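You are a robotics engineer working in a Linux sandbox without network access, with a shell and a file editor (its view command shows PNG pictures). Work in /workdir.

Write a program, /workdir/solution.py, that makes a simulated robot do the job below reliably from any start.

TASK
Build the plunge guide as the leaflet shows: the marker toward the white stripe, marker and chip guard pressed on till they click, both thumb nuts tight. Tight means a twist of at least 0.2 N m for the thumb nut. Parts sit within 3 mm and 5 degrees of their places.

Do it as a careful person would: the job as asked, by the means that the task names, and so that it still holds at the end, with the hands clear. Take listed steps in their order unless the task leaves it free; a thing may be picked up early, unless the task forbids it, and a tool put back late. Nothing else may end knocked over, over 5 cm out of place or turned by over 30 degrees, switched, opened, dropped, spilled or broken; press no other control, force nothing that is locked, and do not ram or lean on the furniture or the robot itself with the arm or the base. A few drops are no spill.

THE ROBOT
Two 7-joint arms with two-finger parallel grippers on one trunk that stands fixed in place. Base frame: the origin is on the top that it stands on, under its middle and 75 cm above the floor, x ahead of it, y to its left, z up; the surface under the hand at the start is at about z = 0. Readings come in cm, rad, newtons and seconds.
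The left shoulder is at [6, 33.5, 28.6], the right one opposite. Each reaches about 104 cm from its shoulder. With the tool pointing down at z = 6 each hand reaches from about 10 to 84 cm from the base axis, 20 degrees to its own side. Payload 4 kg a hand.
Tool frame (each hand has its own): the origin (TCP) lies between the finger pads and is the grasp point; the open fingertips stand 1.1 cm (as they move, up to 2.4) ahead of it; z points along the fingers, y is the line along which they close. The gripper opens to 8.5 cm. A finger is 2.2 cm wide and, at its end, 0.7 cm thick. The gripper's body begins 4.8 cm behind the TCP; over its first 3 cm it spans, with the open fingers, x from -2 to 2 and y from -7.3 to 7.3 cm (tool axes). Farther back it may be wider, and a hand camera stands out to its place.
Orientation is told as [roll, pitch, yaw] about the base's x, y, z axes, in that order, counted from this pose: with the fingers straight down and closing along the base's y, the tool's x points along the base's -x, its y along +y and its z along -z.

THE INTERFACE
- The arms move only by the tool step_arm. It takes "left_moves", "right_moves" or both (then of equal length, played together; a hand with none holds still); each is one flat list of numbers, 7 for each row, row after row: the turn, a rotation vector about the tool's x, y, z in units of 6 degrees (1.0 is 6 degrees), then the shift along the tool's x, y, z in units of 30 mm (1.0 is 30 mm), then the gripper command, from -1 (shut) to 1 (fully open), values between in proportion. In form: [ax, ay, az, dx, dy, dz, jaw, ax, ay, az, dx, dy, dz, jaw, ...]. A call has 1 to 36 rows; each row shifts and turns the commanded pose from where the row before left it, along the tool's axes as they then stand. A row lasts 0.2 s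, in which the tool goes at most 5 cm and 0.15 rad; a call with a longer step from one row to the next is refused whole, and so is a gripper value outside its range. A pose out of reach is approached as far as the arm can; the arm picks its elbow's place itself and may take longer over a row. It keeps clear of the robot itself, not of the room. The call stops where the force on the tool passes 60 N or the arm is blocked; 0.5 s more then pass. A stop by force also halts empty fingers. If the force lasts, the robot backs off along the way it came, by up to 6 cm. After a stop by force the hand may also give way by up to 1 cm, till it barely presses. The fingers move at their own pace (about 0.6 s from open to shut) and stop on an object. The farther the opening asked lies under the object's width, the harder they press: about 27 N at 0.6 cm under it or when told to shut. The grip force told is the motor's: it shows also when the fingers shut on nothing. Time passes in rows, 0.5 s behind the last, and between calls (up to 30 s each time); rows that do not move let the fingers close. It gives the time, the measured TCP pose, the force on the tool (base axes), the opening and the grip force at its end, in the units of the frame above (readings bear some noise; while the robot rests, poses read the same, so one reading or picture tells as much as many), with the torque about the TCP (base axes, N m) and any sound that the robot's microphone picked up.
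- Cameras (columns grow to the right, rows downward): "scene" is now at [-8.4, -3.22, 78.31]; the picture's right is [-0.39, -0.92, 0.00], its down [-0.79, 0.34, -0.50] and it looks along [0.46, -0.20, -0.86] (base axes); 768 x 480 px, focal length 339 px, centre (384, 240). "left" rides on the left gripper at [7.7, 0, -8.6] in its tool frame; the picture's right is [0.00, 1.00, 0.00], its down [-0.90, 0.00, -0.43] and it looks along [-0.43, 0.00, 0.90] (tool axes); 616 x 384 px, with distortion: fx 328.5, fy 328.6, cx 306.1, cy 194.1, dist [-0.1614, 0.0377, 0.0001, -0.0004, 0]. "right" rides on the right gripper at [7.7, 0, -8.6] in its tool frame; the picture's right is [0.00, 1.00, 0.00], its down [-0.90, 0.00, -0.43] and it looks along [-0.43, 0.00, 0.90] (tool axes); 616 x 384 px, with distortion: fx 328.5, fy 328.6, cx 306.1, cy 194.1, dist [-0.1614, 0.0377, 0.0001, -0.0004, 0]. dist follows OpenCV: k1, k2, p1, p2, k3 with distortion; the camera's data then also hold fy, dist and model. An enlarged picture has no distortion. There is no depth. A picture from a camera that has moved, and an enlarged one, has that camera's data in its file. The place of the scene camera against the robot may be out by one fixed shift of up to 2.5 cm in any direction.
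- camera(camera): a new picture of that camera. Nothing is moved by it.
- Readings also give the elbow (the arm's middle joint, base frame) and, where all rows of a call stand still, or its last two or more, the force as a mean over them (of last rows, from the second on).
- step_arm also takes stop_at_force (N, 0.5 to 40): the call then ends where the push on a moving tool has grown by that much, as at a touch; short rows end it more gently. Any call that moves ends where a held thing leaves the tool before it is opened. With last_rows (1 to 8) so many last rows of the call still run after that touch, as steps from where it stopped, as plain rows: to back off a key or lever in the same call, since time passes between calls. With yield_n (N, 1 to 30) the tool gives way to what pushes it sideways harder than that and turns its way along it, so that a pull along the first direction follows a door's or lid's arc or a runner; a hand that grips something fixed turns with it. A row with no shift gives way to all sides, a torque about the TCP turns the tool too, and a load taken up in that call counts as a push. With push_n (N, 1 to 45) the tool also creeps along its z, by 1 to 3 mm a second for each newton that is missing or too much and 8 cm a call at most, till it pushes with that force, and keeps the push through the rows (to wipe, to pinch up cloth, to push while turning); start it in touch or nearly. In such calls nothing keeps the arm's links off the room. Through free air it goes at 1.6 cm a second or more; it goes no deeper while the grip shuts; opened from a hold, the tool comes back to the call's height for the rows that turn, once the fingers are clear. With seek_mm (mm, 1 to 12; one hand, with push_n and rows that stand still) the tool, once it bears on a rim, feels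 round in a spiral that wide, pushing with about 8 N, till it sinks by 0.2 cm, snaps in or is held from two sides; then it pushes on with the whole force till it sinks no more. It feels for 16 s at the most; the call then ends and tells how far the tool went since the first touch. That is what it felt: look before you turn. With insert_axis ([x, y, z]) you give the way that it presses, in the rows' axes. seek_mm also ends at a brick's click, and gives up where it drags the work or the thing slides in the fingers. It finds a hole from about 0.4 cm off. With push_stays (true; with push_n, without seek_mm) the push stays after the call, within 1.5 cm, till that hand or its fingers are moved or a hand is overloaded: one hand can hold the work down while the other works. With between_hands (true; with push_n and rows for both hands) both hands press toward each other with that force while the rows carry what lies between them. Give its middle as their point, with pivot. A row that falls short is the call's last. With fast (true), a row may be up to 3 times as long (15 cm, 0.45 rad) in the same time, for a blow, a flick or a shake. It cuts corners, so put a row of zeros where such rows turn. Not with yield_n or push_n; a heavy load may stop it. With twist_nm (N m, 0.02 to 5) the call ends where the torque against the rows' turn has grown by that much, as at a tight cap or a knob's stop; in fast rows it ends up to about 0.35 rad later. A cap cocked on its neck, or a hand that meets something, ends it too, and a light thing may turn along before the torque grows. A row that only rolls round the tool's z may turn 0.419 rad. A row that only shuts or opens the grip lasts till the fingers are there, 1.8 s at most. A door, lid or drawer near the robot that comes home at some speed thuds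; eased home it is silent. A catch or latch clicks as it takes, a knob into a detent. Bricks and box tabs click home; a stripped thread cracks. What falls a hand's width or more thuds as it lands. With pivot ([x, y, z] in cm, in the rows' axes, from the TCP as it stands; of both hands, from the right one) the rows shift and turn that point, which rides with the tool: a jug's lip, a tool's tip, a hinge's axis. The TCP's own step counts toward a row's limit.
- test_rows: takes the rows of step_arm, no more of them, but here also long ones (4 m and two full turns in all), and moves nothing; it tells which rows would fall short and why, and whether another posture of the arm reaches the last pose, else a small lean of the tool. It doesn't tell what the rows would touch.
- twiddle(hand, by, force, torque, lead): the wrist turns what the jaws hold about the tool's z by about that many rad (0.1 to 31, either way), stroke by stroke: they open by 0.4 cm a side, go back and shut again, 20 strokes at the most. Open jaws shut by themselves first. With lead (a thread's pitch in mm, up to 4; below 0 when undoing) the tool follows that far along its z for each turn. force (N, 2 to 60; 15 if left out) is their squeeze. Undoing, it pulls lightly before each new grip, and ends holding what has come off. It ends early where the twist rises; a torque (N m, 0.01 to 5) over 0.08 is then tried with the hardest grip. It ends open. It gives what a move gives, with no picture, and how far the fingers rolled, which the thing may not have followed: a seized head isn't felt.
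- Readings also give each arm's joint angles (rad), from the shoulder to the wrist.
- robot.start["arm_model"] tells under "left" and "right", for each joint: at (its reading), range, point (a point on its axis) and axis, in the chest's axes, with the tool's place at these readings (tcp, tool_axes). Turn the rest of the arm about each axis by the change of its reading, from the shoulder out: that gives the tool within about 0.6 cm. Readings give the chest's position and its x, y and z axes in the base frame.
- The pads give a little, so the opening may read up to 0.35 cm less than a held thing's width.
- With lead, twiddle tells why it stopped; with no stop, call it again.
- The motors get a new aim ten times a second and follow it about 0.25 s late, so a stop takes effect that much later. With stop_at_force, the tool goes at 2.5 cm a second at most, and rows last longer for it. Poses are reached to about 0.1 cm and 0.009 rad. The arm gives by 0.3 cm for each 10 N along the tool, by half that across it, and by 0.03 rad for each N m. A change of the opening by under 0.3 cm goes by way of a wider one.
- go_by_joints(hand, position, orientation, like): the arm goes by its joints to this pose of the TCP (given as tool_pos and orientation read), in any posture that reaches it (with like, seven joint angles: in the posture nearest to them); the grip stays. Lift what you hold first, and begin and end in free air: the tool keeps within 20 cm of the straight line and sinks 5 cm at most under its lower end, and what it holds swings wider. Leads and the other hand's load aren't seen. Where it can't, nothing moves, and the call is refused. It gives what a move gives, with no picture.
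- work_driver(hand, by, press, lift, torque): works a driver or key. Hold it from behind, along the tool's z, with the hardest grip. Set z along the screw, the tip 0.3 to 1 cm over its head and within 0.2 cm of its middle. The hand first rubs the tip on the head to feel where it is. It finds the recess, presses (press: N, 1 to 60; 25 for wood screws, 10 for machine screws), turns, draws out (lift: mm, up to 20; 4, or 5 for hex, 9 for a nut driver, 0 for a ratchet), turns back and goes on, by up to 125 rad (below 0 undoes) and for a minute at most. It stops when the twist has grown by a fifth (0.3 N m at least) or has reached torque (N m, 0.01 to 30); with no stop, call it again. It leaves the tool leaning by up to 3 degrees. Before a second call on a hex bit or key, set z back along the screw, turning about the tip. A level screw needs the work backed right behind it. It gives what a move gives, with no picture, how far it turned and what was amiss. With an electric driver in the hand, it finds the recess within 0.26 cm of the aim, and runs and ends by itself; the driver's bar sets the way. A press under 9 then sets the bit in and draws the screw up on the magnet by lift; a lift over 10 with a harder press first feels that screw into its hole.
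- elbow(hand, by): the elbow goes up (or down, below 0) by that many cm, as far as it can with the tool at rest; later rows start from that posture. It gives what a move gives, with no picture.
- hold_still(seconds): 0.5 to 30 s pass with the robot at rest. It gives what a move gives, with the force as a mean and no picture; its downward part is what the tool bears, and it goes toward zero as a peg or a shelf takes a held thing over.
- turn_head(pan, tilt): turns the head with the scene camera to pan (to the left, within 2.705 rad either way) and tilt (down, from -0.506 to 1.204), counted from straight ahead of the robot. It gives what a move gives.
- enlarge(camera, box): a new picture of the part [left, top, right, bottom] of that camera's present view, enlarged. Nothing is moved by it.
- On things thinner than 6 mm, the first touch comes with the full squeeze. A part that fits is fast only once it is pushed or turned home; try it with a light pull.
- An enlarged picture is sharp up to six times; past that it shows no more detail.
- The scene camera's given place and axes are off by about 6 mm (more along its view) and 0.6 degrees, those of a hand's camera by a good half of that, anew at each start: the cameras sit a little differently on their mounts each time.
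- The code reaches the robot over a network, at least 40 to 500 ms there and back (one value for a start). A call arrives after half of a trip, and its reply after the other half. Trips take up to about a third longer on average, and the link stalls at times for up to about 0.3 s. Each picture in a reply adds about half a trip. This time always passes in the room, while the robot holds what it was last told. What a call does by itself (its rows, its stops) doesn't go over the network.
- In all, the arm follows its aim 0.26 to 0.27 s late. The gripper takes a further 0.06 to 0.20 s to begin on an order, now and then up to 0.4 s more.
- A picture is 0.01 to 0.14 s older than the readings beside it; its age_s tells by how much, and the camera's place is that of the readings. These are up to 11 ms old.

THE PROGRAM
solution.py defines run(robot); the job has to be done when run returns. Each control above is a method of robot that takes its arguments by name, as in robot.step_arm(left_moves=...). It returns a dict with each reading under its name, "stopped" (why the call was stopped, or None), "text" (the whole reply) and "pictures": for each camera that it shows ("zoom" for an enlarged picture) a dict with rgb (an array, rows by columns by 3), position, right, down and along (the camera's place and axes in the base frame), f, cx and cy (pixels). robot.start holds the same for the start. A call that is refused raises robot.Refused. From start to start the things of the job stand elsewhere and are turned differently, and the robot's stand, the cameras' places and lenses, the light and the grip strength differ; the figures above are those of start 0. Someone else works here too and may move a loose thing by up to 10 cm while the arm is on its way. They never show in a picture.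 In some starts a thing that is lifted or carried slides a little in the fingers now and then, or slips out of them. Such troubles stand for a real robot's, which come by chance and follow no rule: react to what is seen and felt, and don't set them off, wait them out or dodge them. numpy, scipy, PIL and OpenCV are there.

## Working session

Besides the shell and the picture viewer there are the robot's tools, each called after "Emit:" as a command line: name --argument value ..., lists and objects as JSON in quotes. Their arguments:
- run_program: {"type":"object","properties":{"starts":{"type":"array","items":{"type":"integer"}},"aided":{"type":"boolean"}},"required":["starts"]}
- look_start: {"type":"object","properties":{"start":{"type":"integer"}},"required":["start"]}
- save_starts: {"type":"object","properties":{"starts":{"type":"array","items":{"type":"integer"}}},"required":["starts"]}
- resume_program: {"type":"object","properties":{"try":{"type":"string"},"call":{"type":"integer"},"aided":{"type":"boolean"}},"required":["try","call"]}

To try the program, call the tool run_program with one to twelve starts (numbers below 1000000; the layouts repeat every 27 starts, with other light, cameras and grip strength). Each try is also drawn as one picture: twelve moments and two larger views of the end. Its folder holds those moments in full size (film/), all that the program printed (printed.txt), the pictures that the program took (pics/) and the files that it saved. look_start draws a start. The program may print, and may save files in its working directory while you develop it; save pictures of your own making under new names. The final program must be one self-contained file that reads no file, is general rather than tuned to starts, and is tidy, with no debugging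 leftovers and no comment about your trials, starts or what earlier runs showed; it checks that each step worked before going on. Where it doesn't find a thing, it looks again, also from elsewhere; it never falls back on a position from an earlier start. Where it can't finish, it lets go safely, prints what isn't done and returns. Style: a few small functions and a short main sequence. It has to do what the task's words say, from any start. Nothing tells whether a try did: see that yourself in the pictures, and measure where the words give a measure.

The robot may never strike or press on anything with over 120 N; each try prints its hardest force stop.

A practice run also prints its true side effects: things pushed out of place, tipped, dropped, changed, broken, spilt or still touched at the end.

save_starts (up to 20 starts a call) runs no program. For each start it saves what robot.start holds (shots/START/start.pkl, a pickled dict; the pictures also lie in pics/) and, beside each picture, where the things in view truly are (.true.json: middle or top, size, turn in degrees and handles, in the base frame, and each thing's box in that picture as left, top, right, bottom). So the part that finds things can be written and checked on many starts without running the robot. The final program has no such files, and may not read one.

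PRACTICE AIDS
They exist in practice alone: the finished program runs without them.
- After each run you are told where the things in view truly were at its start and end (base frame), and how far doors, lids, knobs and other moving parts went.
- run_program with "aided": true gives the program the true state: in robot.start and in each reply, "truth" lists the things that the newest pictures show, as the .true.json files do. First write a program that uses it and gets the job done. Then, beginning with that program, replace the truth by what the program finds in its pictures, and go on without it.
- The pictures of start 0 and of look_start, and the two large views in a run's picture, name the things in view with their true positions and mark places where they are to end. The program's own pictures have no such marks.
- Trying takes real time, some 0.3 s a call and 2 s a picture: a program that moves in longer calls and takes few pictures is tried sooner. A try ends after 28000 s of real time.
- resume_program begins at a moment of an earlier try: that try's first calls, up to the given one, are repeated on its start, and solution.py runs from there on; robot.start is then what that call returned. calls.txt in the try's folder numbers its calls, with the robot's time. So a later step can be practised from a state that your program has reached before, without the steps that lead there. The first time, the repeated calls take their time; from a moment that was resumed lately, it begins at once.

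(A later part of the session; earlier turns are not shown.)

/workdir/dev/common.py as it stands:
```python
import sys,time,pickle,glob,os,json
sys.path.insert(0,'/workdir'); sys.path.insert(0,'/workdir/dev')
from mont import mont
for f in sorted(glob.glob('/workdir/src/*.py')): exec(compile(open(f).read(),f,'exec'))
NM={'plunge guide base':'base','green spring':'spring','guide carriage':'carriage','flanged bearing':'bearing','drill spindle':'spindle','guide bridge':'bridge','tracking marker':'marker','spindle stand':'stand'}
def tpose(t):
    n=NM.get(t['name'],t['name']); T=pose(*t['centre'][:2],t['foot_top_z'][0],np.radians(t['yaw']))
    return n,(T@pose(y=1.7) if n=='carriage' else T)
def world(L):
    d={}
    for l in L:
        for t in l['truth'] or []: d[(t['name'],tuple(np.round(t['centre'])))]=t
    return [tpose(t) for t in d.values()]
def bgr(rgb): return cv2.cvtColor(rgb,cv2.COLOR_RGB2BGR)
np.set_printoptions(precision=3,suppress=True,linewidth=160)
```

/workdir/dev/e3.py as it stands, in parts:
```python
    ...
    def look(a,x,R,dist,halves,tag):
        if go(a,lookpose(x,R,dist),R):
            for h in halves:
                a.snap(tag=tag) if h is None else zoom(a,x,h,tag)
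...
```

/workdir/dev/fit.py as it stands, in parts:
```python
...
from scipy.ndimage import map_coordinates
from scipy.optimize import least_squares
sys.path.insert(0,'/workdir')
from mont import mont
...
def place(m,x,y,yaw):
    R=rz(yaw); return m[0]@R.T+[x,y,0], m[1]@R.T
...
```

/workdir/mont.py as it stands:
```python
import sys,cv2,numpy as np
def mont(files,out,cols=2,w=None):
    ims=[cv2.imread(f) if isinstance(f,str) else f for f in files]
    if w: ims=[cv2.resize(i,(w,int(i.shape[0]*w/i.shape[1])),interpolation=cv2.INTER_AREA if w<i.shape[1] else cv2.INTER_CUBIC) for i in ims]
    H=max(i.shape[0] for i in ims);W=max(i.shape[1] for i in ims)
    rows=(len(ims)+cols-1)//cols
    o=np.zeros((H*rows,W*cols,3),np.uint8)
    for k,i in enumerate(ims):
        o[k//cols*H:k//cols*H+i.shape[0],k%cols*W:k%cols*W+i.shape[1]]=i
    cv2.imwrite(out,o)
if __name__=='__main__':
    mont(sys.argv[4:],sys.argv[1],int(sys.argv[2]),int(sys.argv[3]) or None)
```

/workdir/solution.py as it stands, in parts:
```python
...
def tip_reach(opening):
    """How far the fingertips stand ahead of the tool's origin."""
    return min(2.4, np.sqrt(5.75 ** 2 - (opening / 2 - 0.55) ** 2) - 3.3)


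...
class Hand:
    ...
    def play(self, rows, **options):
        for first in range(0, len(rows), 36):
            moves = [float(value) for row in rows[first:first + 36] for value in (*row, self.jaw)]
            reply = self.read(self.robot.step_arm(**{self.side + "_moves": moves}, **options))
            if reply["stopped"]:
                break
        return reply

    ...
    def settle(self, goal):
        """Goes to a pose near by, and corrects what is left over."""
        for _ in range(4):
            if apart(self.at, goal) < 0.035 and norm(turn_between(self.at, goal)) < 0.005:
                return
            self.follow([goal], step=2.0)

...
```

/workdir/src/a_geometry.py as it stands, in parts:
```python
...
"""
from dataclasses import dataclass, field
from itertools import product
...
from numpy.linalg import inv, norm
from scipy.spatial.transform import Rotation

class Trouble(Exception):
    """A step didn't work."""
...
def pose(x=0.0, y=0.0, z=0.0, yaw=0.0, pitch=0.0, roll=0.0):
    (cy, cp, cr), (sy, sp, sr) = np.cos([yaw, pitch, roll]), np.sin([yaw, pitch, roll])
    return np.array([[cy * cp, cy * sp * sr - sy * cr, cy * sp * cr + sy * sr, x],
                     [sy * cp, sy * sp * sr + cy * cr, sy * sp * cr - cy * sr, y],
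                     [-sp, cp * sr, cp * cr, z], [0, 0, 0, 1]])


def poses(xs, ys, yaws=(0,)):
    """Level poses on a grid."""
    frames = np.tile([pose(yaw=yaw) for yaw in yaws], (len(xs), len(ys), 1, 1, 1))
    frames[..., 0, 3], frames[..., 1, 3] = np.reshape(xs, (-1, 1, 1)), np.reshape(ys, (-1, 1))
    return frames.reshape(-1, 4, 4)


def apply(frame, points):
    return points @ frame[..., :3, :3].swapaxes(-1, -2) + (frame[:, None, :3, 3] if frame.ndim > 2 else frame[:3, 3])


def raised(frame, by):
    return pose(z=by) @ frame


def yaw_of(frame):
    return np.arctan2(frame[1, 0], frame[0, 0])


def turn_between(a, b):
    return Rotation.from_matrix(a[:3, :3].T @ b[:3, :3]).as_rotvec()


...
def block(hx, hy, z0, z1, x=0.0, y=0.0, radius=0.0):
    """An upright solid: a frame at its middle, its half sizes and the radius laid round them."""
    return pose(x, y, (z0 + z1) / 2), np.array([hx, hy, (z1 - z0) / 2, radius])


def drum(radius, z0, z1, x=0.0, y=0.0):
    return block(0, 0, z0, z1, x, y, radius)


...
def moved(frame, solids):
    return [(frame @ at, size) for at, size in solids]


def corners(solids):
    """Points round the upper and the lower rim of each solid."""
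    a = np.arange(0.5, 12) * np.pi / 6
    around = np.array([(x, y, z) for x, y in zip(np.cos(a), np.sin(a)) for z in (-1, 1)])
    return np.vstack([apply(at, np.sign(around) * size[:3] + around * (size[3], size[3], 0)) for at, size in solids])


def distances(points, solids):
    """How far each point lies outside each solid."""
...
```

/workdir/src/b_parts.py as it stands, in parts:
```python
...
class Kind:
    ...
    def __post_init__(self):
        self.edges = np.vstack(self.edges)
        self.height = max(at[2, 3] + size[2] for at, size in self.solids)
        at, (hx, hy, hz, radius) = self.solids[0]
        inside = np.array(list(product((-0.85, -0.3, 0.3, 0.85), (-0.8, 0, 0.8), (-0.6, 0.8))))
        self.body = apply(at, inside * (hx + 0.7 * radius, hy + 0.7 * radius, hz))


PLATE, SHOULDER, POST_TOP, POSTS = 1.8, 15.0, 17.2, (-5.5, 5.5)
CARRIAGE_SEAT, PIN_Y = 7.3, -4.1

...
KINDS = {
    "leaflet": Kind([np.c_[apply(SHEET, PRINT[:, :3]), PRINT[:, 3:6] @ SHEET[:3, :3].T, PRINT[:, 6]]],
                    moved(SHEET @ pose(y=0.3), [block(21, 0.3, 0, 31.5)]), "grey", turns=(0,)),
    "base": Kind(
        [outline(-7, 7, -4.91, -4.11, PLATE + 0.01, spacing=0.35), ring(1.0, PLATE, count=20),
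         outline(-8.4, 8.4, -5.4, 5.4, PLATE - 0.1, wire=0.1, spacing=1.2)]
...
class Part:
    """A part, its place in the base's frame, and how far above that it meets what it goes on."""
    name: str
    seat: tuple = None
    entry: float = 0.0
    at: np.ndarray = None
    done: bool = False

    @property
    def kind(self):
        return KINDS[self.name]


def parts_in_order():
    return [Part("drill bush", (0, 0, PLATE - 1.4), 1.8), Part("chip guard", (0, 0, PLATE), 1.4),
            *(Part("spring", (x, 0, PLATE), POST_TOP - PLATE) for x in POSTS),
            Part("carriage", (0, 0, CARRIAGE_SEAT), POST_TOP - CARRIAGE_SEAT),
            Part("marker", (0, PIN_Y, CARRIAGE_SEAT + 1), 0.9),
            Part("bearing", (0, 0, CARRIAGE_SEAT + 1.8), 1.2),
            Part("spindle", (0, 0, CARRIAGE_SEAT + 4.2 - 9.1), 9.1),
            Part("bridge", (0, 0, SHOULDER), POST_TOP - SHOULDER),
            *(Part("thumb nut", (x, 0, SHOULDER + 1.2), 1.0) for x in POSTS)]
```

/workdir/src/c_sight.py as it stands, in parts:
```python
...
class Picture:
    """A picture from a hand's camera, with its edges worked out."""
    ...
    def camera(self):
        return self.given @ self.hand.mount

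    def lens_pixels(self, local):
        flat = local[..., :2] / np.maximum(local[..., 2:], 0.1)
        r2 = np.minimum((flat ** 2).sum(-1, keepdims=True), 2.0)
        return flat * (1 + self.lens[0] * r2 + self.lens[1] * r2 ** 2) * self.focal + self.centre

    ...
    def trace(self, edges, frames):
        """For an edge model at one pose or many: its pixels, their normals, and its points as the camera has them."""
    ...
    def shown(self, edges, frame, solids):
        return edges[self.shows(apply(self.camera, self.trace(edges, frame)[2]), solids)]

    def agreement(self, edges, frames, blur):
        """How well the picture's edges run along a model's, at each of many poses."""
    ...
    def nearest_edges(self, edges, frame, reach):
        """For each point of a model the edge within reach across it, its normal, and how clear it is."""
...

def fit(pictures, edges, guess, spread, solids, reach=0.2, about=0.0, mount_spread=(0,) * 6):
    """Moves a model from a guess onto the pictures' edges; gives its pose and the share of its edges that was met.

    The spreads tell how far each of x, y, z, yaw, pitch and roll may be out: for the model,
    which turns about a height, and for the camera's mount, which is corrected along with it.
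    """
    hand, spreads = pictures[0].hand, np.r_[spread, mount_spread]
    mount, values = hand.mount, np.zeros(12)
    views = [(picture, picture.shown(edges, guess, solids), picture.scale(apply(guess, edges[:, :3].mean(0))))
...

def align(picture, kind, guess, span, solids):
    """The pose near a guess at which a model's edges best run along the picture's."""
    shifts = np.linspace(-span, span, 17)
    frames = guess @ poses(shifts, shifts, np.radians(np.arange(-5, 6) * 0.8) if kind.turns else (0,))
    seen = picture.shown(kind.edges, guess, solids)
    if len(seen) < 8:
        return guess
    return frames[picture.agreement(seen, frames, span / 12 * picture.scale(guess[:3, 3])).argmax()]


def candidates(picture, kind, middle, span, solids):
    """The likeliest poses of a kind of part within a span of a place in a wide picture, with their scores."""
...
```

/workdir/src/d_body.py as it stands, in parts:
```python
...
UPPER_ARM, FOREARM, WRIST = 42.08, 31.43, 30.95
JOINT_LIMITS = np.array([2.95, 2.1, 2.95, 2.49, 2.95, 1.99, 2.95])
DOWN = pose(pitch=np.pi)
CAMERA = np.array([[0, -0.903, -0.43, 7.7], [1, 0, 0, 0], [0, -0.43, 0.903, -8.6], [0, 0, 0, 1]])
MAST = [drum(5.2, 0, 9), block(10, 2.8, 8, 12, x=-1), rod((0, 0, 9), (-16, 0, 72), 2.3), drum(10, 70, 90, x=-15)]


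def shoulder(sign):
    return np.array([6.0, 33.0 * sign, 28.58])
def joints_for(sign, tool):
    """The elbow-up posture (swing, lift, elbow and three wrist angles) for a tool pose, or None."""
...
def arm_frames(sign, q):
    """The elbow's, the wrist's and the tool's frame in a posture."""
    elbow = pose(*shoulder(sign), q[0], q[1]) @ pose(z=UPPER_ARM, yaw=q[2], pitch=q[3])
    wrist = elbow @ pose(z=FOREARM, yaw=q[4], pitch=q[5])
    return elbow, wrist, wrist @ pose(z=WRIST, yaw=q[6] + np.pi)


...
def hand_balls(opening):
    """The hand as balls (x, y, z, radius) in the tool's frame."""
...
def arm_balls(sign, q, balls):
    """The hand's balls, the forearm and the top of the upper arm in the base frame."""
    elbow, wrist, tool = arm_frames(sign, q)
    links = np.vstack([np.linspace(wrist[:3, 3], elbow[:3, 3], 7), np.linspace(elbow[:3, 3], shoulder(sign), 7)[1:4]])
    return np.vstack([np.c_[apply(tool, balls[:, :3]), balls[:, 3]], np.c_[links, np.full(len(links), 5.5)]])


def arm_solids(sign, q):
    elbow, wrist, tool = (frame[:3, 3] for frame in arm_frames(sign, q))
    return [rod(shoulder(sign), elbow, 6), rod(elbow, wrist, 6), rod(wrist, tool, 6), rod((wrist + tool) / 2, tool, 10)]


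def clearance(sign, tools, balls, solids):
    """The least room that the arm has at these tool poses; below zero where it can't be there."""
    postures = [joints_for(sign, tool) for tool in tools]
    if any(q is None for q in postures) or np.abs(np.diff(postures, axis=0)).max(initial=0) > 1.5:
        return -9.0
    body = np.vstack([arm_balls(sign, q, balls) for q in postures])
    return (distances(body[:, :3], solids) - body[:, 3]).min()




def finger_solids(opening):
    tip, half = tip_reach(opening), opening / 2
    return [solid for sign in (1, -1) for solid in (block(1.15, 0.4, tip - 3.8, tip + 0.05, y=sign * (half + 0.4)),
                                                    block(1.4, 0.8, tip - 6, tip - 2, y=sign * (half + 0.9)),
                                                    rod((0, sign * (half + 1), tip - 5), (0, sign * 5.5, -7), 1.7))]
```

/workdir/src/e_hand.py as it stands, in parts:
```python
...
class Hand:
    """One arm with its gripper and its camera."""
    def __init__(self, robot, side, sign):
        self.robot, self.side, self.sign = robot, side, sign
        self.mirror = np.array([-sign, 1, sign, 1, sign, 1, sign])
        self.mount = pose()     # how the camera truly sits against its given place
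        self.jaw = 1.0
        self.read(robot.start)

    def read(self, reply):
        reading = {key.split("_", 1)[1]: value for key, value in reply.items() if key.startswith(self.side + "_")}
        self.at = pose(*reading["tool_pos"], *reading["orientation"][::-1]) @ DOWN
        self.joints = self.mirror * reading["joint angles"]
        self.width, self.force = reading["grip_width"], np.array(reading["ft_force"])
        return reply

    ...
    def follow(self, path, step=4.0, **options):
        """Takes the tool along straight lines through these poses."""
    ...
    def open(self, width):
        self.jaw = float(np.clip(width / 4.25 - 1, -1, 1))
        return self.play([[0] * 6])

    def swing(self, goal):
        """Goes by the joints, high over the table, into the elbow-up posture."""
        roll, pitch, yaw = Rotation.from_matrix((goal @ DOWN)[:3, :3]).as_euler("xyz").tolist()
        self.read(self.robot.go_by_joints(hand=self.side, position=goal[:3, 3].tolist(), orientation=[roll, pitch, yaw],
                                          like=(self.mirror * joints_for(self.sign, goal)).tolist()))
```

```bash
cd /workdir; python3 - <<'E'
s=open('src/b_parts.py').read()
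a=s.index("        at, (hx, hy, hz, radius) = self.solids[0]"); b=s.index("PLATE, SHOULDER")
s=s[:a]+'''        inside = np.array(list(product((-0.85, -0.3, 0.3, 0.85), (-0.8, 0, 0.8), (-0.6, 0.8))))
        low = [(at, size[:3] + (0.7 * size[3], 0.7 * size[3], 0)) for at, size in self.solids if size[2] < 5]
        self.body = np.vstack([apply(at, inside * half) for at, half in low[:1] + low[1:2] * (self.height < 7)] or [inside])


'''+s[b:]
s=s.replace('''    at: np.ndarray = None
''','''    drops: tuple = (0,)     # how high over its place it may be let go, to slide down the posts
    at: np.ndarray = None
''')
s=s.replace('Part("spring", (x, 0, PLATE), POST_TOP - PLATE)','Part("spring", (x, 0, PLATE), POST_TOP - PLATE, (4.8,))')
s=s.replace('POST_TOP - CARRIAGE_SEAT),','POST_TOP - CARRIAGE_SEAT, (0.5, 1.7, 3.0)),')
open('src/b_parts.py','w').write(s)

s=open('src/d_body.py').read()
a=s.index('def clearance'); b=s.index('def finger_solids')
s=s[:a]+'''def room(sign, postures, balls, solids):
    """The least room between the arm in these postures and each solid."""
    body = np.vstack([arm_balls(sign, q, balls) for q in postures])
    return (distances(body[:, :3], solids) - body[:, 3]).min(1)


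def strain(sign, tools, balls, solids):
    """How awkward these tool poses are for an arm; endless where it can't take them."""
    postures = [joints_for(sign, tool) for tool in tools]
    if any(q is None for q in postures) or np.abs(np.diff(postures, axis=0)).max(initial=0) > 1.5:
        return np.inf
    gaps, q = room(sign, postures, balls, solids), np.abs(postures).max(0)
    if gaps.min() < 0.1:
        return np.inf
    return np.sum(np.maximum(1.6 - gaps, 0) ** 2) + 0.03 * q[6] ** 2 + 3 * np.maximum(q - JOINT_LIMITS + 0.3, 0).sum()


'''+s[b:]
s=s.replace("JOINT_LIMITS = np.array([2.95, 2.1, 2.95, 2.49, 2.95, 1.99, 2.95])","JOINT_LIMITS = np.array([2.8, 2.1, 2.8, 2.49, 2.8, 1.99, 2.75])")
s=s.replace('''drum(10, 70, 90, x=-15)]
''','''drum(10, 70, 90, x=-15)]
FEET = [drum(radius, z0, z1, 6, y) for y in (33, -33) for radius, z0, z1 in ((4.8, 0, 16), (6, 16, 34))]
TABLE = [block(300, 300, -9, 0)]
''')
open('src/d_body.py','w').write(s)

s=open('src/e_hand.py').read()
a=s.index('    def swing')
s=s[:a]+'''    def look(self, points=None):
        """A wide picture, or one enlarged on these points."""
        if points is None:
            return Picture(self.robot.camera(camera=self.side)["pictures"][self.side], self)
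        pixels = self.view.lens_pixels(apply(inv(self.at @ CAMERA @ self.mount), points))
        size = self.view.size * np.clip((np.ptp(pixels, axis=0) / self.view.size).max(), 1 / 6, 1)
        corner = np.clip((pixels.min(0) + pixels.max(0) - size) / 2, 0, self.view.size - size)
        box = [int(value) for value in (*corner, *(corner + size))]
        return Picture(self.robot.enlarge(camera=self.side, box=box)["pictures"]["zoom"], self)

    def look_at(self, solids, margin=0.6):
        return self.look(corners([(at, size + (0, 0, margin / 2, margin)) for at, size in solids]))

    def travel(self, goal, solids, load=()):
        """Goes up as far as needed, across with the elbow up, and down to a pose. The load is in the tool's frame."""
        balls = np.vstack([hand_balls(self.width)] + [np.c_[load, np.ones(len(load))]] * bool(len(load)))
        ways = []
        for height in range(int(max(self.at[2, 3], goal[2, 3])), 56, 3):
            ends = [raised(end, max(height - end[2, 3], 0)) for end in (self.at, goal)]
            postures = [joints_for(self.sign, end) for end in ends]
            if postures[1] is not None:
                start = self.joints if postures[0] is None or abs(postures[0][6] - self.joints[6]) > 2 else postures[0]
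                postures = np.linspace(start, postures[1], int(np.abs(postures[1] - start).max() / 0.135) + 4)
                ways.append((room(self.sign, postures, balls, solids).min(), ends, postures))
                if ways[-1][0] > 2.2:
                    break
        gap, ends, postures = max(ways, key=lambda way: way[0], default=(0, None, None))
        if gap < 0.3:
            raise Trouble(f"the {self.side} arm has no free way")
        path = [arm_frames(self.sign, q)[2] for q in postures[1:-1]]
        self.check(self.follow([ends[0], *path, ends[1]], step=4.8))
        if abs(self.joints[2]) > 0.15:
            self.check(self.read(self.robot.elbow(hand=self.side, by=30)))
        self.check(self.follow([goal]))

    def check(self, reply):
        if reply["stopped"]:
            raise Trouble(f"the {self.side} arm stopped: {reply['stopped']}")
'''
s=s.replace('''        self.read(robot.start)
''','''        self.read(robot.start)
        self.view = Picture(robot.start["pictures"][side], self)
''')
open('src/e_hand.py','w').write(s)
E
cat > src/f_bench.py <<'E'
# ---------------------------------------------------------------- finding things

ON_TABLE = (0.4, 0.4, 0, 0.05, 0, 0)


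class Bench:
    """The two hands and all that is known of the things on the table."""

    def __init__(self, robot):
        self.hands = [Hand(robot, "left", 1), Hand(robot, "right", -1)]
        self.base, self.leaflet, self.stand = Part("base"), Part("leaflet"), Part("stand")
        self.parts = parts_in_order()
        self.spindle = next(part for part in self.parts if part.name == "spindle")

    def solids(self, *but):
        things = [self.base, self.leaflet, self.stand, *self.parts]
        return MAST + FEET + [solid for thing in things if thing.at is not None and thing not in but
                              for solid in moved(thing.at, thing.kind.solids)]

    def obstacles(self, hand, *but):
        other = self.hands[hand is self.hands[0]]
        return TABLE + self.solids(*but) + arm_solids(other.sign, other.joints)

    def go(self, hand, goal, held=None):
        load = apply(inv(hand.at) @ held.at, corners(held.kind.solids)) if held else ()
        hand.travel(goal, self.obstacles(hand, held), load)

    def park(self, hand):
        outmost = max([hand.sign * part.at[1, 3] + 8 for part in self.parts if part.at is not None], default=0)
        self.go(hand, pose(40, hand.sign * np.clip(outmost, 33, 48), 47, np.pi) @ DOWN)

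    def examine(self, hand, thing, guess, span=0.6):
        """Fits a thing that stands near a guess in an enlarged picture."""
        kind, picture = thing.kind, hand.look_at(moved(guess, thing.kind.solids), span + 0.3)
        solids = self.solids(thing) + moved(guess, kind.solids)
        guess = align(picture, kind, guess, span, solids)
        solids = self.solids(thing) + moved(guess, kind.solids)
        return fit([picture], kind.edges, guess, np.multiply(ON_TABLE, (1, 1, 1, bool(kind.turns), 1, 1)), solids)

    def search(self, thing, pictures, middle, span):
        """Looks for a thing in wide pictures of hands that still stand where they took them."""
        found = sorted(((score, frame, picture.hand) for picture in pictures
                        for score, frame in candidates(picture, thing.kind, middle, span, self.solids(thing))),
                       key=lambda candidate: -candidate[0])
        tried = []
        for score, frame, hand in found[:4]:
            if tried and tried[-1][1] > SURE or score < 0.6 * found[0][0]:
                break
            tried.append(self.examine(hand, thing, frame))
        frame, share = max(tried, key=lambda result: result[1], default=(None, 0))
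        if share > FAIR:
            thing.at = frame
        return share > FAIR

    def find_leaflet(self, pictures):
        x, y = self.base.at[:2, 3]
        frames = poses(np.arange(x + 12, x + 45, 0.8), np.arange(y - 26, y + 26, 0.8), np.radians(np.arange(-124, -55, 3)))
        for stride, blur, keep in ((5, 3.0, 1500), (1, 2.0, 1)):
            scores = sum(picture.agreement(self.leaflet.kind.edges[::stride], frames, blur) for picture in pictures)
            frames = frames[np.argsort(scores)[-keep:]]
        self.leaflet.at = frames[0]


SURE, FAIR = 0.7, 0.45
E
cat > /tmp/c5.py <<'E'
exec(open('/workdir/dev/common.py').read())
class H:
    def __init__(s,l):
        i=0 if l['cam']=='left' else 1; s.at=l['at'][i]; s.width=l['width'][i]; s.mount=pose()
for s in map(int,sys.argv[1:]):
    L=pickle.load(open(f'/workdir/runs/008_start{s}/log.pkl','rb')); W=dict(world(L))
    P=[Picture(l['pic'],H(l)) for l in L if l['tag']=='wide0']
    b=Bench.__new__(Bench); b.base=Part('base',at=W['base']); b.leaflet=Part('leaflet'); t=time.time(); b.find_leaflet(P)
    e=inv(W['leaflet'])@b.leaflet.at; print(s,e[:2,3],np.degrees(yaw_of(e)).round(1),round(time.time()-t,1))
E
time python3 /tmp/c5.py 0 1 2 3 4 5 6 7 8 9 10 11
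```

```text
Traceback (most recent call last):
  File "/tmp/c5.py", line 1, in <module>
    exec(open('/workdir/dev/common.py').read())
    ~~~~^^^^^^^^^^^^^^^^^^^^^^^^^^^^^^^^^^^^^^^
  File "<string>", line 4, in <module>
  File "/workdir/src/b_parts.py", line 31, in <module>
    "leaflet": Kind([np.c_[apply(SHEET, PRINT[:, :3]), PRINT[:, 3:6] @ SHEET[:3, :3].T, PRINT[:, 6]]],
               ~~~~^^^^^^^^^^^^^^^^^^^^^^^^^^^^^^^^^^^^^^^^^^^^^^^^^^^^^^^^^^^^^^^^^^^^^^^^^^^^^^^^^^^
  File "<string>", line 10, in __init__
  File "/workdir/src/b_parts.py", line 19, in __post_init__
    self.body = np.vstack([apply(at, inside * half) for at, half in low[:1] + low[1:2] * (self.height < 7)] or [inside])
                                                                              ~~~~~~~~~^~~~~~~~~~~~~~~~~~~
TypeError: can't multiply sequence by non-int of type 'numpy.bool'

real	0m0.486s
user	0m0.591s
sys	0m0.056s
```

```bash
cd /workdir; python3 - <<'E'
s=open('src/b_parts.py').read()
a=s.index("        low = ["); b=s.index("PLATE, SHOULDER")
s=s[:a]+'''        self.body = np.vstack([apply(at, inside * (size[:3] + (0.7 * size[3], 0.7 * size[3], 0)))
                               for at, size in self.solids[:2 if self.height < 7 else 1]])


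'''+s[b:]
open('src/b_parts.py','w').write(s)
E
time python3 /tmp/c5.py 0 1 2 3 4 5 6 7 8 9 10 11
```

```text
0 [0.593 0.221] -2.0 1.5
1 [-0.008 -0.538] 2.0 1.5
2 [ 0.414 -0.345] -1.0 1.6
3 [0.504 0.516] -1.0 1.6
4 [0.193 0.114] 0.0 1.5
5 [0.39 0.09] 0.0 1.4
6 [0.707 0.023] 0.0 1.4
7 [-0.429  0.257] -1.0 1.4
8 [ 0.803 -0.186] 0.0 1.3
9 [0.099 0.01 ] -1.0 1.5
10 [-0.394 -0.121] -1.0 1.6
11 [-0.704 -0.063] 2.0 1.4
real	0m19.022s
user	0m18.981s
sys	0m0.162s
```

```bash
cd /workdir; python3 - <<'E'
s=open('src/c_sight.py').read()
a=s.index('def fit('); b=s.index('def align(')
s=s[:a]+'''def fit(pictures, edges, guess, spread, solids, reach=0.2, about=0.0):
    """Moves a model from a guess onto the pictures' edges; gives its pose and the share of its edges that was met.

    The spread tells how far x, y, z, yaw, pitch and roll may be out; the model turns about the height given.
    """
    views = [(picture, picture.shown(edges, guess, solids), picture.scale(apply(guess, edges[:, :3].mean(0))))
             for picture in pictures]
    views, values = [view for view in views if len(view[1]) > 8], np.zeros(6)
    if not views:
        return guess, 0.0

    def placed(values):
        return guess @ pose(z=about) @ pose(*values * spread) @ pose(z=-about)

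    def misses(values):
        return np.concatenate([((picture.trace(seen, placed(values))[0] - found) * normals).sum(1) / scale
                               for (picture, seen, scale), (found, normals, _) in zip(views, met)])

    blur = np.concatenate([np.full(len(seen), np.hypot(0.018, 0.4 / scale)) for _, seen, scale in views])
    for reach in np.geomspace(reach, 0.05, 5):
        met = [picture.nearest_edges(seen, placed(values), max(reach * scale, 1.5)) for picture, seen, scale in views]
        clear = np.concatenate([clear for _, _, clear in met])
        for _ in range(3):
            miss = misses(values)
            slopes = np.array([misses(values + step) - miss for step in np.eye(6) * 1e-3]) / 1e-3
            weighted = slopes * clear / (blur ** 2 + (miss * 0.05 / reach) ** 2) * 20 * len(views) / len(miss)
            values -= np.linalg.solve(weighted @ slopes.T + np.eye(6), weighted @ miss + values)
    return placed(values), np.sum(clear * (np.abs(misses(values)) < 2.2 * blur)) / max(len(clear), 0.4 * len(edges))


'''+s[b:]
open('src/c_sight.py','w').write(s)
s=open('src/a_geometry.py').read()
s=s.replace("from scipy.spatial","from scipy.optimize import least_squares\nfrom scipy.spatial").replace("dataclass, field","dataclass")
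open('src/a_geometry.py','w').write(s)
s=open('src/b_parts.py').read()
s=s.replace("[block(21, 0.3, 0, 31.5)]","[block(21, 0, 0, 31.5, radius=1.0)]")
open('src/b_parts.py','w').write(s)
s=open('src/f_bench.py').read()
s=s.replace("\n\nSURE, FAIR = 0.7, 0.45\n","").replace("ON_TABLE = (0.4, 0.4, 0, 0.05, 0, 0)","ON_TABLE = (0.4, 0.4, 0, 0.05, 0, 0)\nSURE, FAIR = 0.7, 0.45      # shares of a model's edges that a picture must show")
s+='''
    def overlook(self, middle, places):
        """Takes both hands to one place after another, and yields their wide pictures."""
        for ahead, aside in places:
            goals = [pose(max(middle[0] + ahead, 24), middle[1] + hand.sign * aside, 42, np.pi, 0.2) @ DOWN for hand in self.hands]
            pictures = []
            for hand, goal in sorted(zip(self.hands, goals), key=lambda pair: pair[0].sign * (pair[0].at - pair[1])[1, 3]):
                with suppress(Trouble):
                    self.go(hand, goal)
                    pictures.append(hand.look())
            yield pictures

    def find_base(self):
        for hand in self.hands:
            hand.follow([raised(hand.at, max(44 - hand.at[2, 3], 0))])
        for hand in sorted(self.hands, key=lambda hand: -abs(hand.at[1, 3])):
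            self.park(hand)
        for pictures in self.overlook((22, 0), VIEWS):
            if self.search(self.base, pictures, (20, 0), 45):
                return self.find_leaflet(pictures)
        raise Trouble("the base wasn't found")

    def calibrate(self, hand):
        """Finds how a hand's camera sits on its mount, from three views of the base."""
        base, balls, solids = self.base.kind, hand_balls(hand.width), self.obstacles(hand)
        views = [(tilt, self.base.at @ pose(z=9, yaw=yaw) @ DOWN @ pose(pitch=tilt) @ pose(z=-21))
                 for tilt in (0, 0.25, -0.25, 0.5, -0.5) for yaw in np.arange(18) * np.pi / 9]
        views = [(strain(hand.sign, [view], balls, solids) + abs(tilt), view) for tilt, view in views]
        views = [(cost, joints_for(hand.sign, view)[6], view) for cost, view in views if cost < np.inf]
        hand.mount, seen = pose(), []
        for wrist in (-1.5, 0, 1.5) if views else ():
            self.go(hand, min(views, key=lambda view: view[0] + (view[1] - wrist) ** 2)[2])
            picture = hand.look_at(moved(self.base.at, base.solids), 1.0)
            guess = align(picture, base, self.base.at, 1.2, self.solids())
            frame, share = fit([picture], base.edges, guess, (0.5, 0.5, 0.4, 0.03, 0.01, 0.01), self.solids(self.base) + moved(guess, base.solids), 0.3, 9)
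            if share > FAIR:
                seen.append((picture.given, inv(picture.given) @ frame))
        if len(seen) < 2:
            raise Trouble(f"the {hand.side} camera didn't get to see the base")

        def misses(values):
            truly = apply(self.base.at @ pose(*values[6:8], yaw=values[8]), base.edges[::9, :3])
            off = [apply(given @ pose(*values[:6]) @ local, base.edges[::9, :3]) - truly for given, local in seen]
            return np.r_[np.ravel(off) / 0.05, values[:3] / 0.4, values[3:6] / 0.006]

        values = least_squares(misses, np.zeros(9)).x
        hand.mount, self.base.at = pose(*values[:6]), self.base.at @ pose(*values[6:8], yaw=values[8])
        self.park(hand)

    def find_parts(self):
        wanted = [self.stand] + [part for part in self.parts if part is not self.spindle]
        wanted.sort(key=lambda part: (part.kind.colour == "grey", -part.kind.width))
        for pictures in self.overlook(self.base.at[:2, 3], VIEWS):
            for part in wanted:
                if part.at is None and self.search(part, pictures, self.base.at[:2, 3], 52) and part is self.stand:
                    self.spindle.at = raised(part.at, self.spindle.kind.lies)
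            if all(part.at is not None for part in wanted):
                return
        raise Trouble("not found: " + ", ".join(part.name for part in wanted if part.at is None))
'''
s=s.replace("\n\n\nclass Bench","\nVIEWS = ((9, 22), (3, 33), (14, 17), (-2, 20), (12, 36))\n\n\nclass Bench",1)
open('src/f_bench.py','w').write(s)
s=open('src/a_geometry.py').read()
s=s.replace("from dataclasses","from contextlib import suppress\nfrom dataclasses")
open('src/a_geometry.py','w').write(s)
E
cat > src/g_steps.py <<'E'
# ---------------------------------------------------------------- handling a part

TILTS = (0, 0.17, -0.17, 0.35, -0.35, 0.52, -0.52, 0.7, -0.7)


def grasp(kind, side, tilt):
    """The tool's pose in a part's frame."""
    height = kind.tips + 0.9 * np.cos(tilt) + 1.1 * abs(np.sin(tilt))
    return pose(z=height, yaw=side) @ DOWN @ pose(pitch=tilt) @ pose(z=0.9 - tip_reach(kind.width))


def best_turn(bench, hand, part, frame, hold, opening, heights):
    """Of the turns in which a part looks the same at a place, the easiest for a hand, and its strain."""
    solids, balls = bench.obstacles(hand, part), hand_balls(opening)
    frames = [frame @ pose(yaw=turn) for turn in part.kind.turns or np.arange(24) * np.pi / 12]
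    costs = [strain(hand.sign, [raised(frame @ hold, height) for height in heights], balls, solids) for frame in frames]
    return min(costs), frames[np.argmin(costs)]


def best_take(bench, hand, part, hold):
    return best_turn(bench, hand, part, part.at, hold, part.kind.width + 1.6, (0, 4, 9))


def best_put(bench, hand, part, hold):
    seat = bench.base.at @ pose(*part.seat)
    options = [(*best_turn(bench, hand, part, seat, hold, part.kind.width + 0.9, (drop, drop + 4, part.entry + 4)), drop)
               for drop in part.drops]
    return min(options, key=lambda option: option[0] + option[2])


def plan(bench, part):
    """The hand and the hold with which a part is best taken and put in place."""
    best = (np.inf, None, None)
    for tilt in TILTS:
        for hand, side in product(bench.hands, (0, np.pi) if part.kind.turns else (0,)):
            hold, cost = grasp(part.kind, side, tilt), 8 * abs(tilt)
            if cost < best[0]:
                cost += best_take(bench, hand, part, hold)[0]
            if cost < best[0]:
                cost += best_put(bench, hand, part, hold)[0]
            if cost < best[0]:
                best = (cost, hand, hold)
    if best[1] is None:
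        raise Trouble(f"no hand can take the {part.name} to its place")
    return best[1:]


def take(bench, hand, part, hold):
    kind = part.kind
    frame = best_take(bench, hand, part, hold)[1]
    hand.open(kind.width + 1.6)
    bench.go(hand, raised(frame @ hold, 8))
    frame, share = bench.examine(hand, part, frame)
    if share < FAIR:
        raise Trouble(f"the {part.name} isn't where it was")
    part.at = frame
    hand.follow([raised(frame @ hold, kind.height - kind.tips + 1)])
    hand.settle(raised(frame @ hold, kind.height - kind.tips + 0.8))
    hand.check(hand.follow([frame @ hold], step=0.5, stop_at_force=6))
    hand.settle(frame @ hold)
    hand.open(0)
    part.at, share = bench.examine(hand, part, frame, 0.3)
    held = inv(hand.at) @ part.at
    hand.check(hand.follow([raised(hand.at, 8)], step=2))
    part.at = hand.at @ held
    return held


def put(bench, hand, part, held):
    kind = part.kind
    cost, seat, drop = best_put(bench, hand, part, inv(held))
    above = raised(seat, part.entry + 3) @ inv(held)
    view = raised(above, max(26 - above[2, 3], 0))
    if kind.turns:
        views = [pose(*bench.base.at[:3, 1] * aside) @ view for aside in (-9, 9)]
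        view = min(views, key=lambda view: strain(hand.sign, [view], hand_balls(kind.width), bench.obstacles(hand, part)))
    bench.go(hand, view, part)
    part.at = hand.at @ held
    part.at, share = fit([hand.look_at(moved(part.at, kind.solids))], kind.edges, part.at, (0.2, 0.03, 0.2, 0.005, 0.05, 0.005),
                         moved(part.at, kind.solids), about=kind.tips + 0.9)
    frame, share = bench.examine(hand, bench.base, bench.base.at, 0.4)
    seat = frame @ inv(bench.base.at) @ seat
    bench.base.at = frame
    tool = seat @ inv(held)
    hand.follow([raised(tool, part.entry + 3), raised(tool, part.entry + 0.8)], step=2.5)
    hand.settle(raised(tool, part.entry + 0.5))
    reply = hand.follow([raised(tool, drop - 0.2)], step=0.3, stop_at_force=6)
    note("depth", (hand.at - tool)[:3, 3], reply["stopped"])
    if part.name in ("chip guard", "marker"):
        for push in (10, 20, 30):
            reply = hand.play([[0] * 6] * 8, push_n=push, insert_axis=(-hand.at[2, :3]).tolist())
            note("press", push, (hand.at - tool)[:3, 3], reply["text"])
            if "click" in reply["text"]:
                break
    part.at = seat
    if part.name == "thumb nut":
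        for _ in range(3):
            reply = hand.read(bench.robot.twiddle(hand=hand.side, by=31, lead=1.25, torque=0.3))
            note("twiddle", (hand.at - tool)[:3, 3], reply["text"])
            if hand.at[2, 3] - tool[2, 3] < 0.15:
                break
    hand.open(kind.width + 0.9)
    hand.follow([raised(hand.at, 3)], step=1.0)
    hand.follow([raised(hand.at, max(6, 22 - hand.at[2, 3]))])
    frame, share = fit([hand.look_at(moved(seat, kind.solids))], kind.edges, seat, (0.03, 0.03, 0.4, 0, 0, 0), bench.solids(), 0.4)
    part.done = True


def run(robot):
    bench = Bench(robot)
    bench.robot = robot
    bench.find_base()
    for hand in bench.hands:
        bench.calibrate(hand)
    bench.find_parts()
    for hand in bench.hands:
        bench.park(hand)
    last = None
    for part in bench.parts:
        if last:
            bench.park(last)
        hand, hold = plan(bench, part)
        put(bench, hand, part, take(bench, hand, part, hold))
        last = hand
    bench.park(last)
E
cat > dev/wrap.py <<'E'


# ======== development wrapper
import pickle, time, traceback, sys
_log = open('log.txt', 'w'); _D = dict(pics=[], fits=[], calls=[]); _truth = {}; _t0 = time.time(); _now = [0, 0]
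np.set_printoptions(precision=3, suppress=True, linewidth=200)
def note(*a): print(f'[{_now[0]} {_now[1]:.0f}s]', *a, file=_log, flush=True)
_NM = {'plunge guide base':'base','green spring':'spring','guide carriage':'carriage','flanged bearing':'bearing','drill spindle':'spindle','guide bridge':'bridge','tracking marker':'marker','spindle stand':'stand'}
class _Robot:
    def __init__(s, r): s.r = r; s.start = r.start; s.Refused = r.Refused
    def __getattr__(s, name):
        def call(**kw):
            _now[0] += 1
            try: r = getattr(s.r, name)(**kw)
            except s.Refused as e: note('REFUSED', name, e); _now[0] -= 1; raise
            _now[1] = r.get('time_s', _now[1])
            if r.get('pictures'): _truth['now'] = r.get('truth')
            _D['calls'].append((name, {k: (len(v) // 7 if k.endswith('moves') else v) for k, v in kw.items()}, {k: v for k, v in r.items() if k != 'pictures'}))
            odd = [l for l in r['text'].split('\n') if not l.startswith(('left_', 'right_', 'time_s', 'chest', 'head pan', 'left joints', 'right joints', 'truth'))]
            if name not in ('camera', 'enlarge') and (r.get('stopped') or len(' '.join(odd)) > 60): note('  >', name, ' | '.join(odd)[:400])
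            return r
        return call
_init = Picture.__init__
def _pinit(s, data, hand):
    _init(s, data, hand); s.n = len(_D['pics']); s.truth = _truth.get('now')
    _D['pics'].append(dict(pic={**data, 'rgb': cv2.imencode('.png', data['rgb'])[1]}, side=hand.side, at=hand.at, width=hand.width, mount=hand.mount, truth=s.truth, call=_now[0]))
Picture.__init__ = _pinit
_fit = fit
def fit(pictures, edges, guess, spread, solids, *a, **k):
    T, share = _fit(pictures, edges, guess, spread, solids, *a, **k)
    name = next((n for n, kind in KINDS.items() if kind.edges is edges), '?'); err = ''
    c = [t for t in pictures[0].truth or [] if _NM.get(t['name'], t['name']) == name]
    if c:
        mid = apply(T, np.array((0, -1.7 * (name == 'carriage'), KINDS[name].height / 2)))
        t = min(c, key=lambda t: norm(t['centre'] - mid)); err = f"true-off {(mid - t['centre']).round(2)} tilt {t['tilt']}"
        if KINDS[name].turns: err += f" yaw {(np.degrees(yaw_of(T)) - t['yaw'] + 180) % 360 - 180:.1f}"
    d = inv(guess) @ T
    note(f"  fit#{len(_D['fits'])} {name} {pictures[0].hand.side[0]} {share:.2f} at {T[:3,3].round(2)} d {d[:3,3].round(2)} {np.degrees(turn_between(guess,T)).round(1)}", err)
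    _D['fits'].append(dict(name=name, pics=[p.n for p in pictures], mount=pictures[0].hand.mount, guess=guess, spread=spread, solids=solids, a=a, k=k, T=T, share=share))
    return T, share
def _traced(owner, name, show=lambda *a, r=None: ''):
    f = owner[name] if isinstance(owner, dict) else getattr(owner, name)
    def g(*a, **k):
        label = ' '.join([name] + [x.name if isinstance(x, Part) else x.side for x in a if isinstance(x, (Part, Hand))])
        t = time.process_time()
        try: r = f(*a, **k)
        except Trouble as e: note(label, 'TROUBLE', e); raise
        note(label, 'done', show(*a, r=r), f'cpu {time.process_time()-t:.1f}'); return r
    owner.__setitem__(name, g) if isinstance(owner, dict) else setattr(owner, name, g)
_traced(Bench, 'calibrate', lambda b, h, r: (h.mount[:3, 3].round(2), turn_between(pose(), h.mount).round(4)))
_traced(Bench, 'find_parts')
for _n in ('take', 'put'): _traced(globals(), _n, lambda b, h, *a, r: f'w {h.width} q {h.joints.round(1)}')
_traced(globals(), 'plan', lambda *a, r: (r[0].side, np.degrees(np.arccos(-r[1][2, 2])).round()))
_run = run
def run(robot):
    try: _run(_Robot(robot))
    except Exception: note(traceback.format_exc()); print(traceback.format_exc()[-300:])
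    finally: note('END real', round(time.time() - _t0), 'cpu', round(time.process_time())); pickle.dump(_D, open('log.pkl', 'wb'))
E
cat > mk.sh <<'E'
#!/bin/sh
cd /workdir
python3 - "$@" <<'P'
import glob,sys
t='\n\n\n'.join(open(f).read().strip('\n') for f in sorted(glob.glob('src/*.py')))+'\n'
for a in sys.argv[1:]: t+=open(f'dev/{a}.py').read()
compile(t,'solution.py','exec'); open('solution.py','w').write(t); print(t.count('\n'),'lines')
P
E
chmod +x mk.sh; ./mk.sh wrap
```

```text
881 lines
```

Emit:
run_program --starts '[12,5]' --aided true

```text
start 12: the program ran to its end; ended at 150 s after 106 calls; force stops 0; side effects: none; picture: runs/009_start12/film.png
truly, at the start (base frame, cm): plunge guide base middle [25.1, 3.2, 8.6], turned -100.0 degrees; drill bush middle [14.8, 14.1, 1.4], turned -100.0 degrees; green spring middle [30.9, 18.1, 2.8], turned -88.0 degrees; green spring middle [26.8, 16.0, 2.8], turned 5.0 degrees; guide carriage middle [10.5, -13.9, 1.5], turned -66.0 degrees; flanged bearing middle [22.9, 33.3, 1.2], turned -129.0 degrees; drill spindle middle [36.3, 33.1, 7.8], turned -75.0 degrees; guide bridge middle [24.6, -29.1, 1.6], turned -26.0 degrees; chip guard middle [22.9, 25.0, 1.7], turned -99.0 degrees; tracking marker middle [19.5, -39.7, 1.7], turned -82.0 degrees; thumb nut middle [31.8, -10.5, 0.9], turned -59.0 degrees; thumb nut middle [32.2, -18.7, 0.9], turned -81.0 degrees; leaflet middle [53.0, -4.5, 13.3], turned -73.0 degrees; spindle stand middle [36.3, 33.0, 3.0], turned -75.0 degrees; bridge rest middle [24.6, -29.1, 0.5], turned -28.0 degrees
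truly, at the end (base frame, cm): plunge guide base middle [25.1, 3.2, 8.6], turned -100.0 degrees; drill bush middle [25.1, 3.2, 1.8], turned -49.0 degrees; green spring middle [30.9, 18.1, 2.8], turned -88.0 degrees; green spring middle [26.8, 16.0, 2.8], turned 5.0 degrees; guide carriage middle [10.5, -13.9, 1.5], turned -66.0 degrees; flanged bearing middle [22.9, 33.3, 1.2], turned -129.0 degrees; drill spindle middle [36.3, 33.1, 7.8], turned -75.0 degrees; guide bridge middle [24.6, -29.1, 1.6], turned -26.0 degrees; chip guard middle [22.9, 25.0, 1.7], turned -99.0 degrees; tracking marker middle [19.5, -39.7, 1.7], turned -82.0 degrees; thumb nut middle [31.8, -10.5, 0.9], turned -59.0 degrees; thumb nut middle [32.2, -18.7, 0.9], turned -81.0 degrees; spindle stand middle [36.3, 33.0, 3.0], turned -75.0 degrees
  File "solution.py", line 602, in go
    hand.travel(goal, self.obstacles(hand, held), load)
    ~~~~~~~~~~~^^^^^^^^^^^^^^^^^^^^^^^^^^^^^^^^^^^^^^^^
  File "solution.py", line 563, in travel
    raise Trouble(f"the {self.side} arm has no free way")
<run_path>.Trouble: the right arm has no free way

start 5: the program ran to its end; ended at 130 s after 69 calls; force stops 0; side effects: none; picture: runs/009_start5/film.png
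truly, at the start (base frame, cm): plunge guide base middle [26.5, 18.1, 8.6], turned -80.0 degrees; drill bush middle [14.0, 26.7, 1.4], turned -80.0 degrees; green spring middle [30.8, 30.6, 2.8], turned -75.0 degrees; green spring middle [20.8, 33.1, 2.8], turned 8.0 degrees; guide carriage middle [16.0, -0.8, 1.5], turned -86.0 degrees; drill spindle middle [36.4, 43.8, 7.8], turned -85.0 degrees; guide bridge middle [25.9, -16.2, 1.6], turned -4.0 degrees; chip guard middle [26.5, 41.2, 1.7], turned -54.0 degrees; tracking marker middle [30.7, -10.6, 1.7], turned -119.0 degrees; thumb nut middle [30.8, 4.0, 0.9], turned -121.0 degrees; thumb nut middle [30.2, -4.7, 0.9], turned -101.0 degrees; leaflet middle [50.5, 14.9, 13.3], turned -103.0 degrees; spindle stand middle [36.4, 43.7, 3.0], turned -85.0 degrees; bridge rest middle [25.9, -16.2, 0.5], turned -6.0 degrees
truly, at the end (base frame, cm): plunge guide base middle [26.5, 18.1, 8.6], turned -80.0 degrees; drill bush middle [14.0, 26.7, 1.4], turned -80.0 degrees; green spring middle [30.8, 30.6, 2.8], turned -75.0 degrees; green spring middle [20.8, 33.1, 2.8], turned 8.0 degrees; guide carriage middle [16.0, -0.8, 1.5], turned -86.0 degrees; flanged bearing middle [16.0, 51.0, 1.2], turned -92.0 degrees; drill spindle middle [36.4, 43.8, 7.8], turned -85.0 degrees; guide bridge middle [25.9, -16.2, 1.6], turned -4.0 degrees; chip guard middle [26.5, 41.2, 1.7], turned -54.0 degrees; tracking marker middle [30.7, -10.6, 1.7], turned -119.0 degrees; thumb nut middle [30.8, 4.0, 0.9], turned -121.0 degrees; thumb nut middle [30.2, -4.7, 0.9], turned -101.0 degrees; spindle stand middle [36.4, 43.7, 3.0], turned -85.0 degrees
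  File "solution.py", line 602, in go
    hand.travel(goal, self.obstacles(hand, held), load)
    ~~~~~~~~~~~^^^^^^^^^^^^^^^^^^^^^^^^^^^^^^^^^^^^^^^^
  File "solution.py", line 563, in travel
    raise Trouble(f"the {self.side} arm has no free way")
<run_path>.Trouble: the right arm has no free way
```

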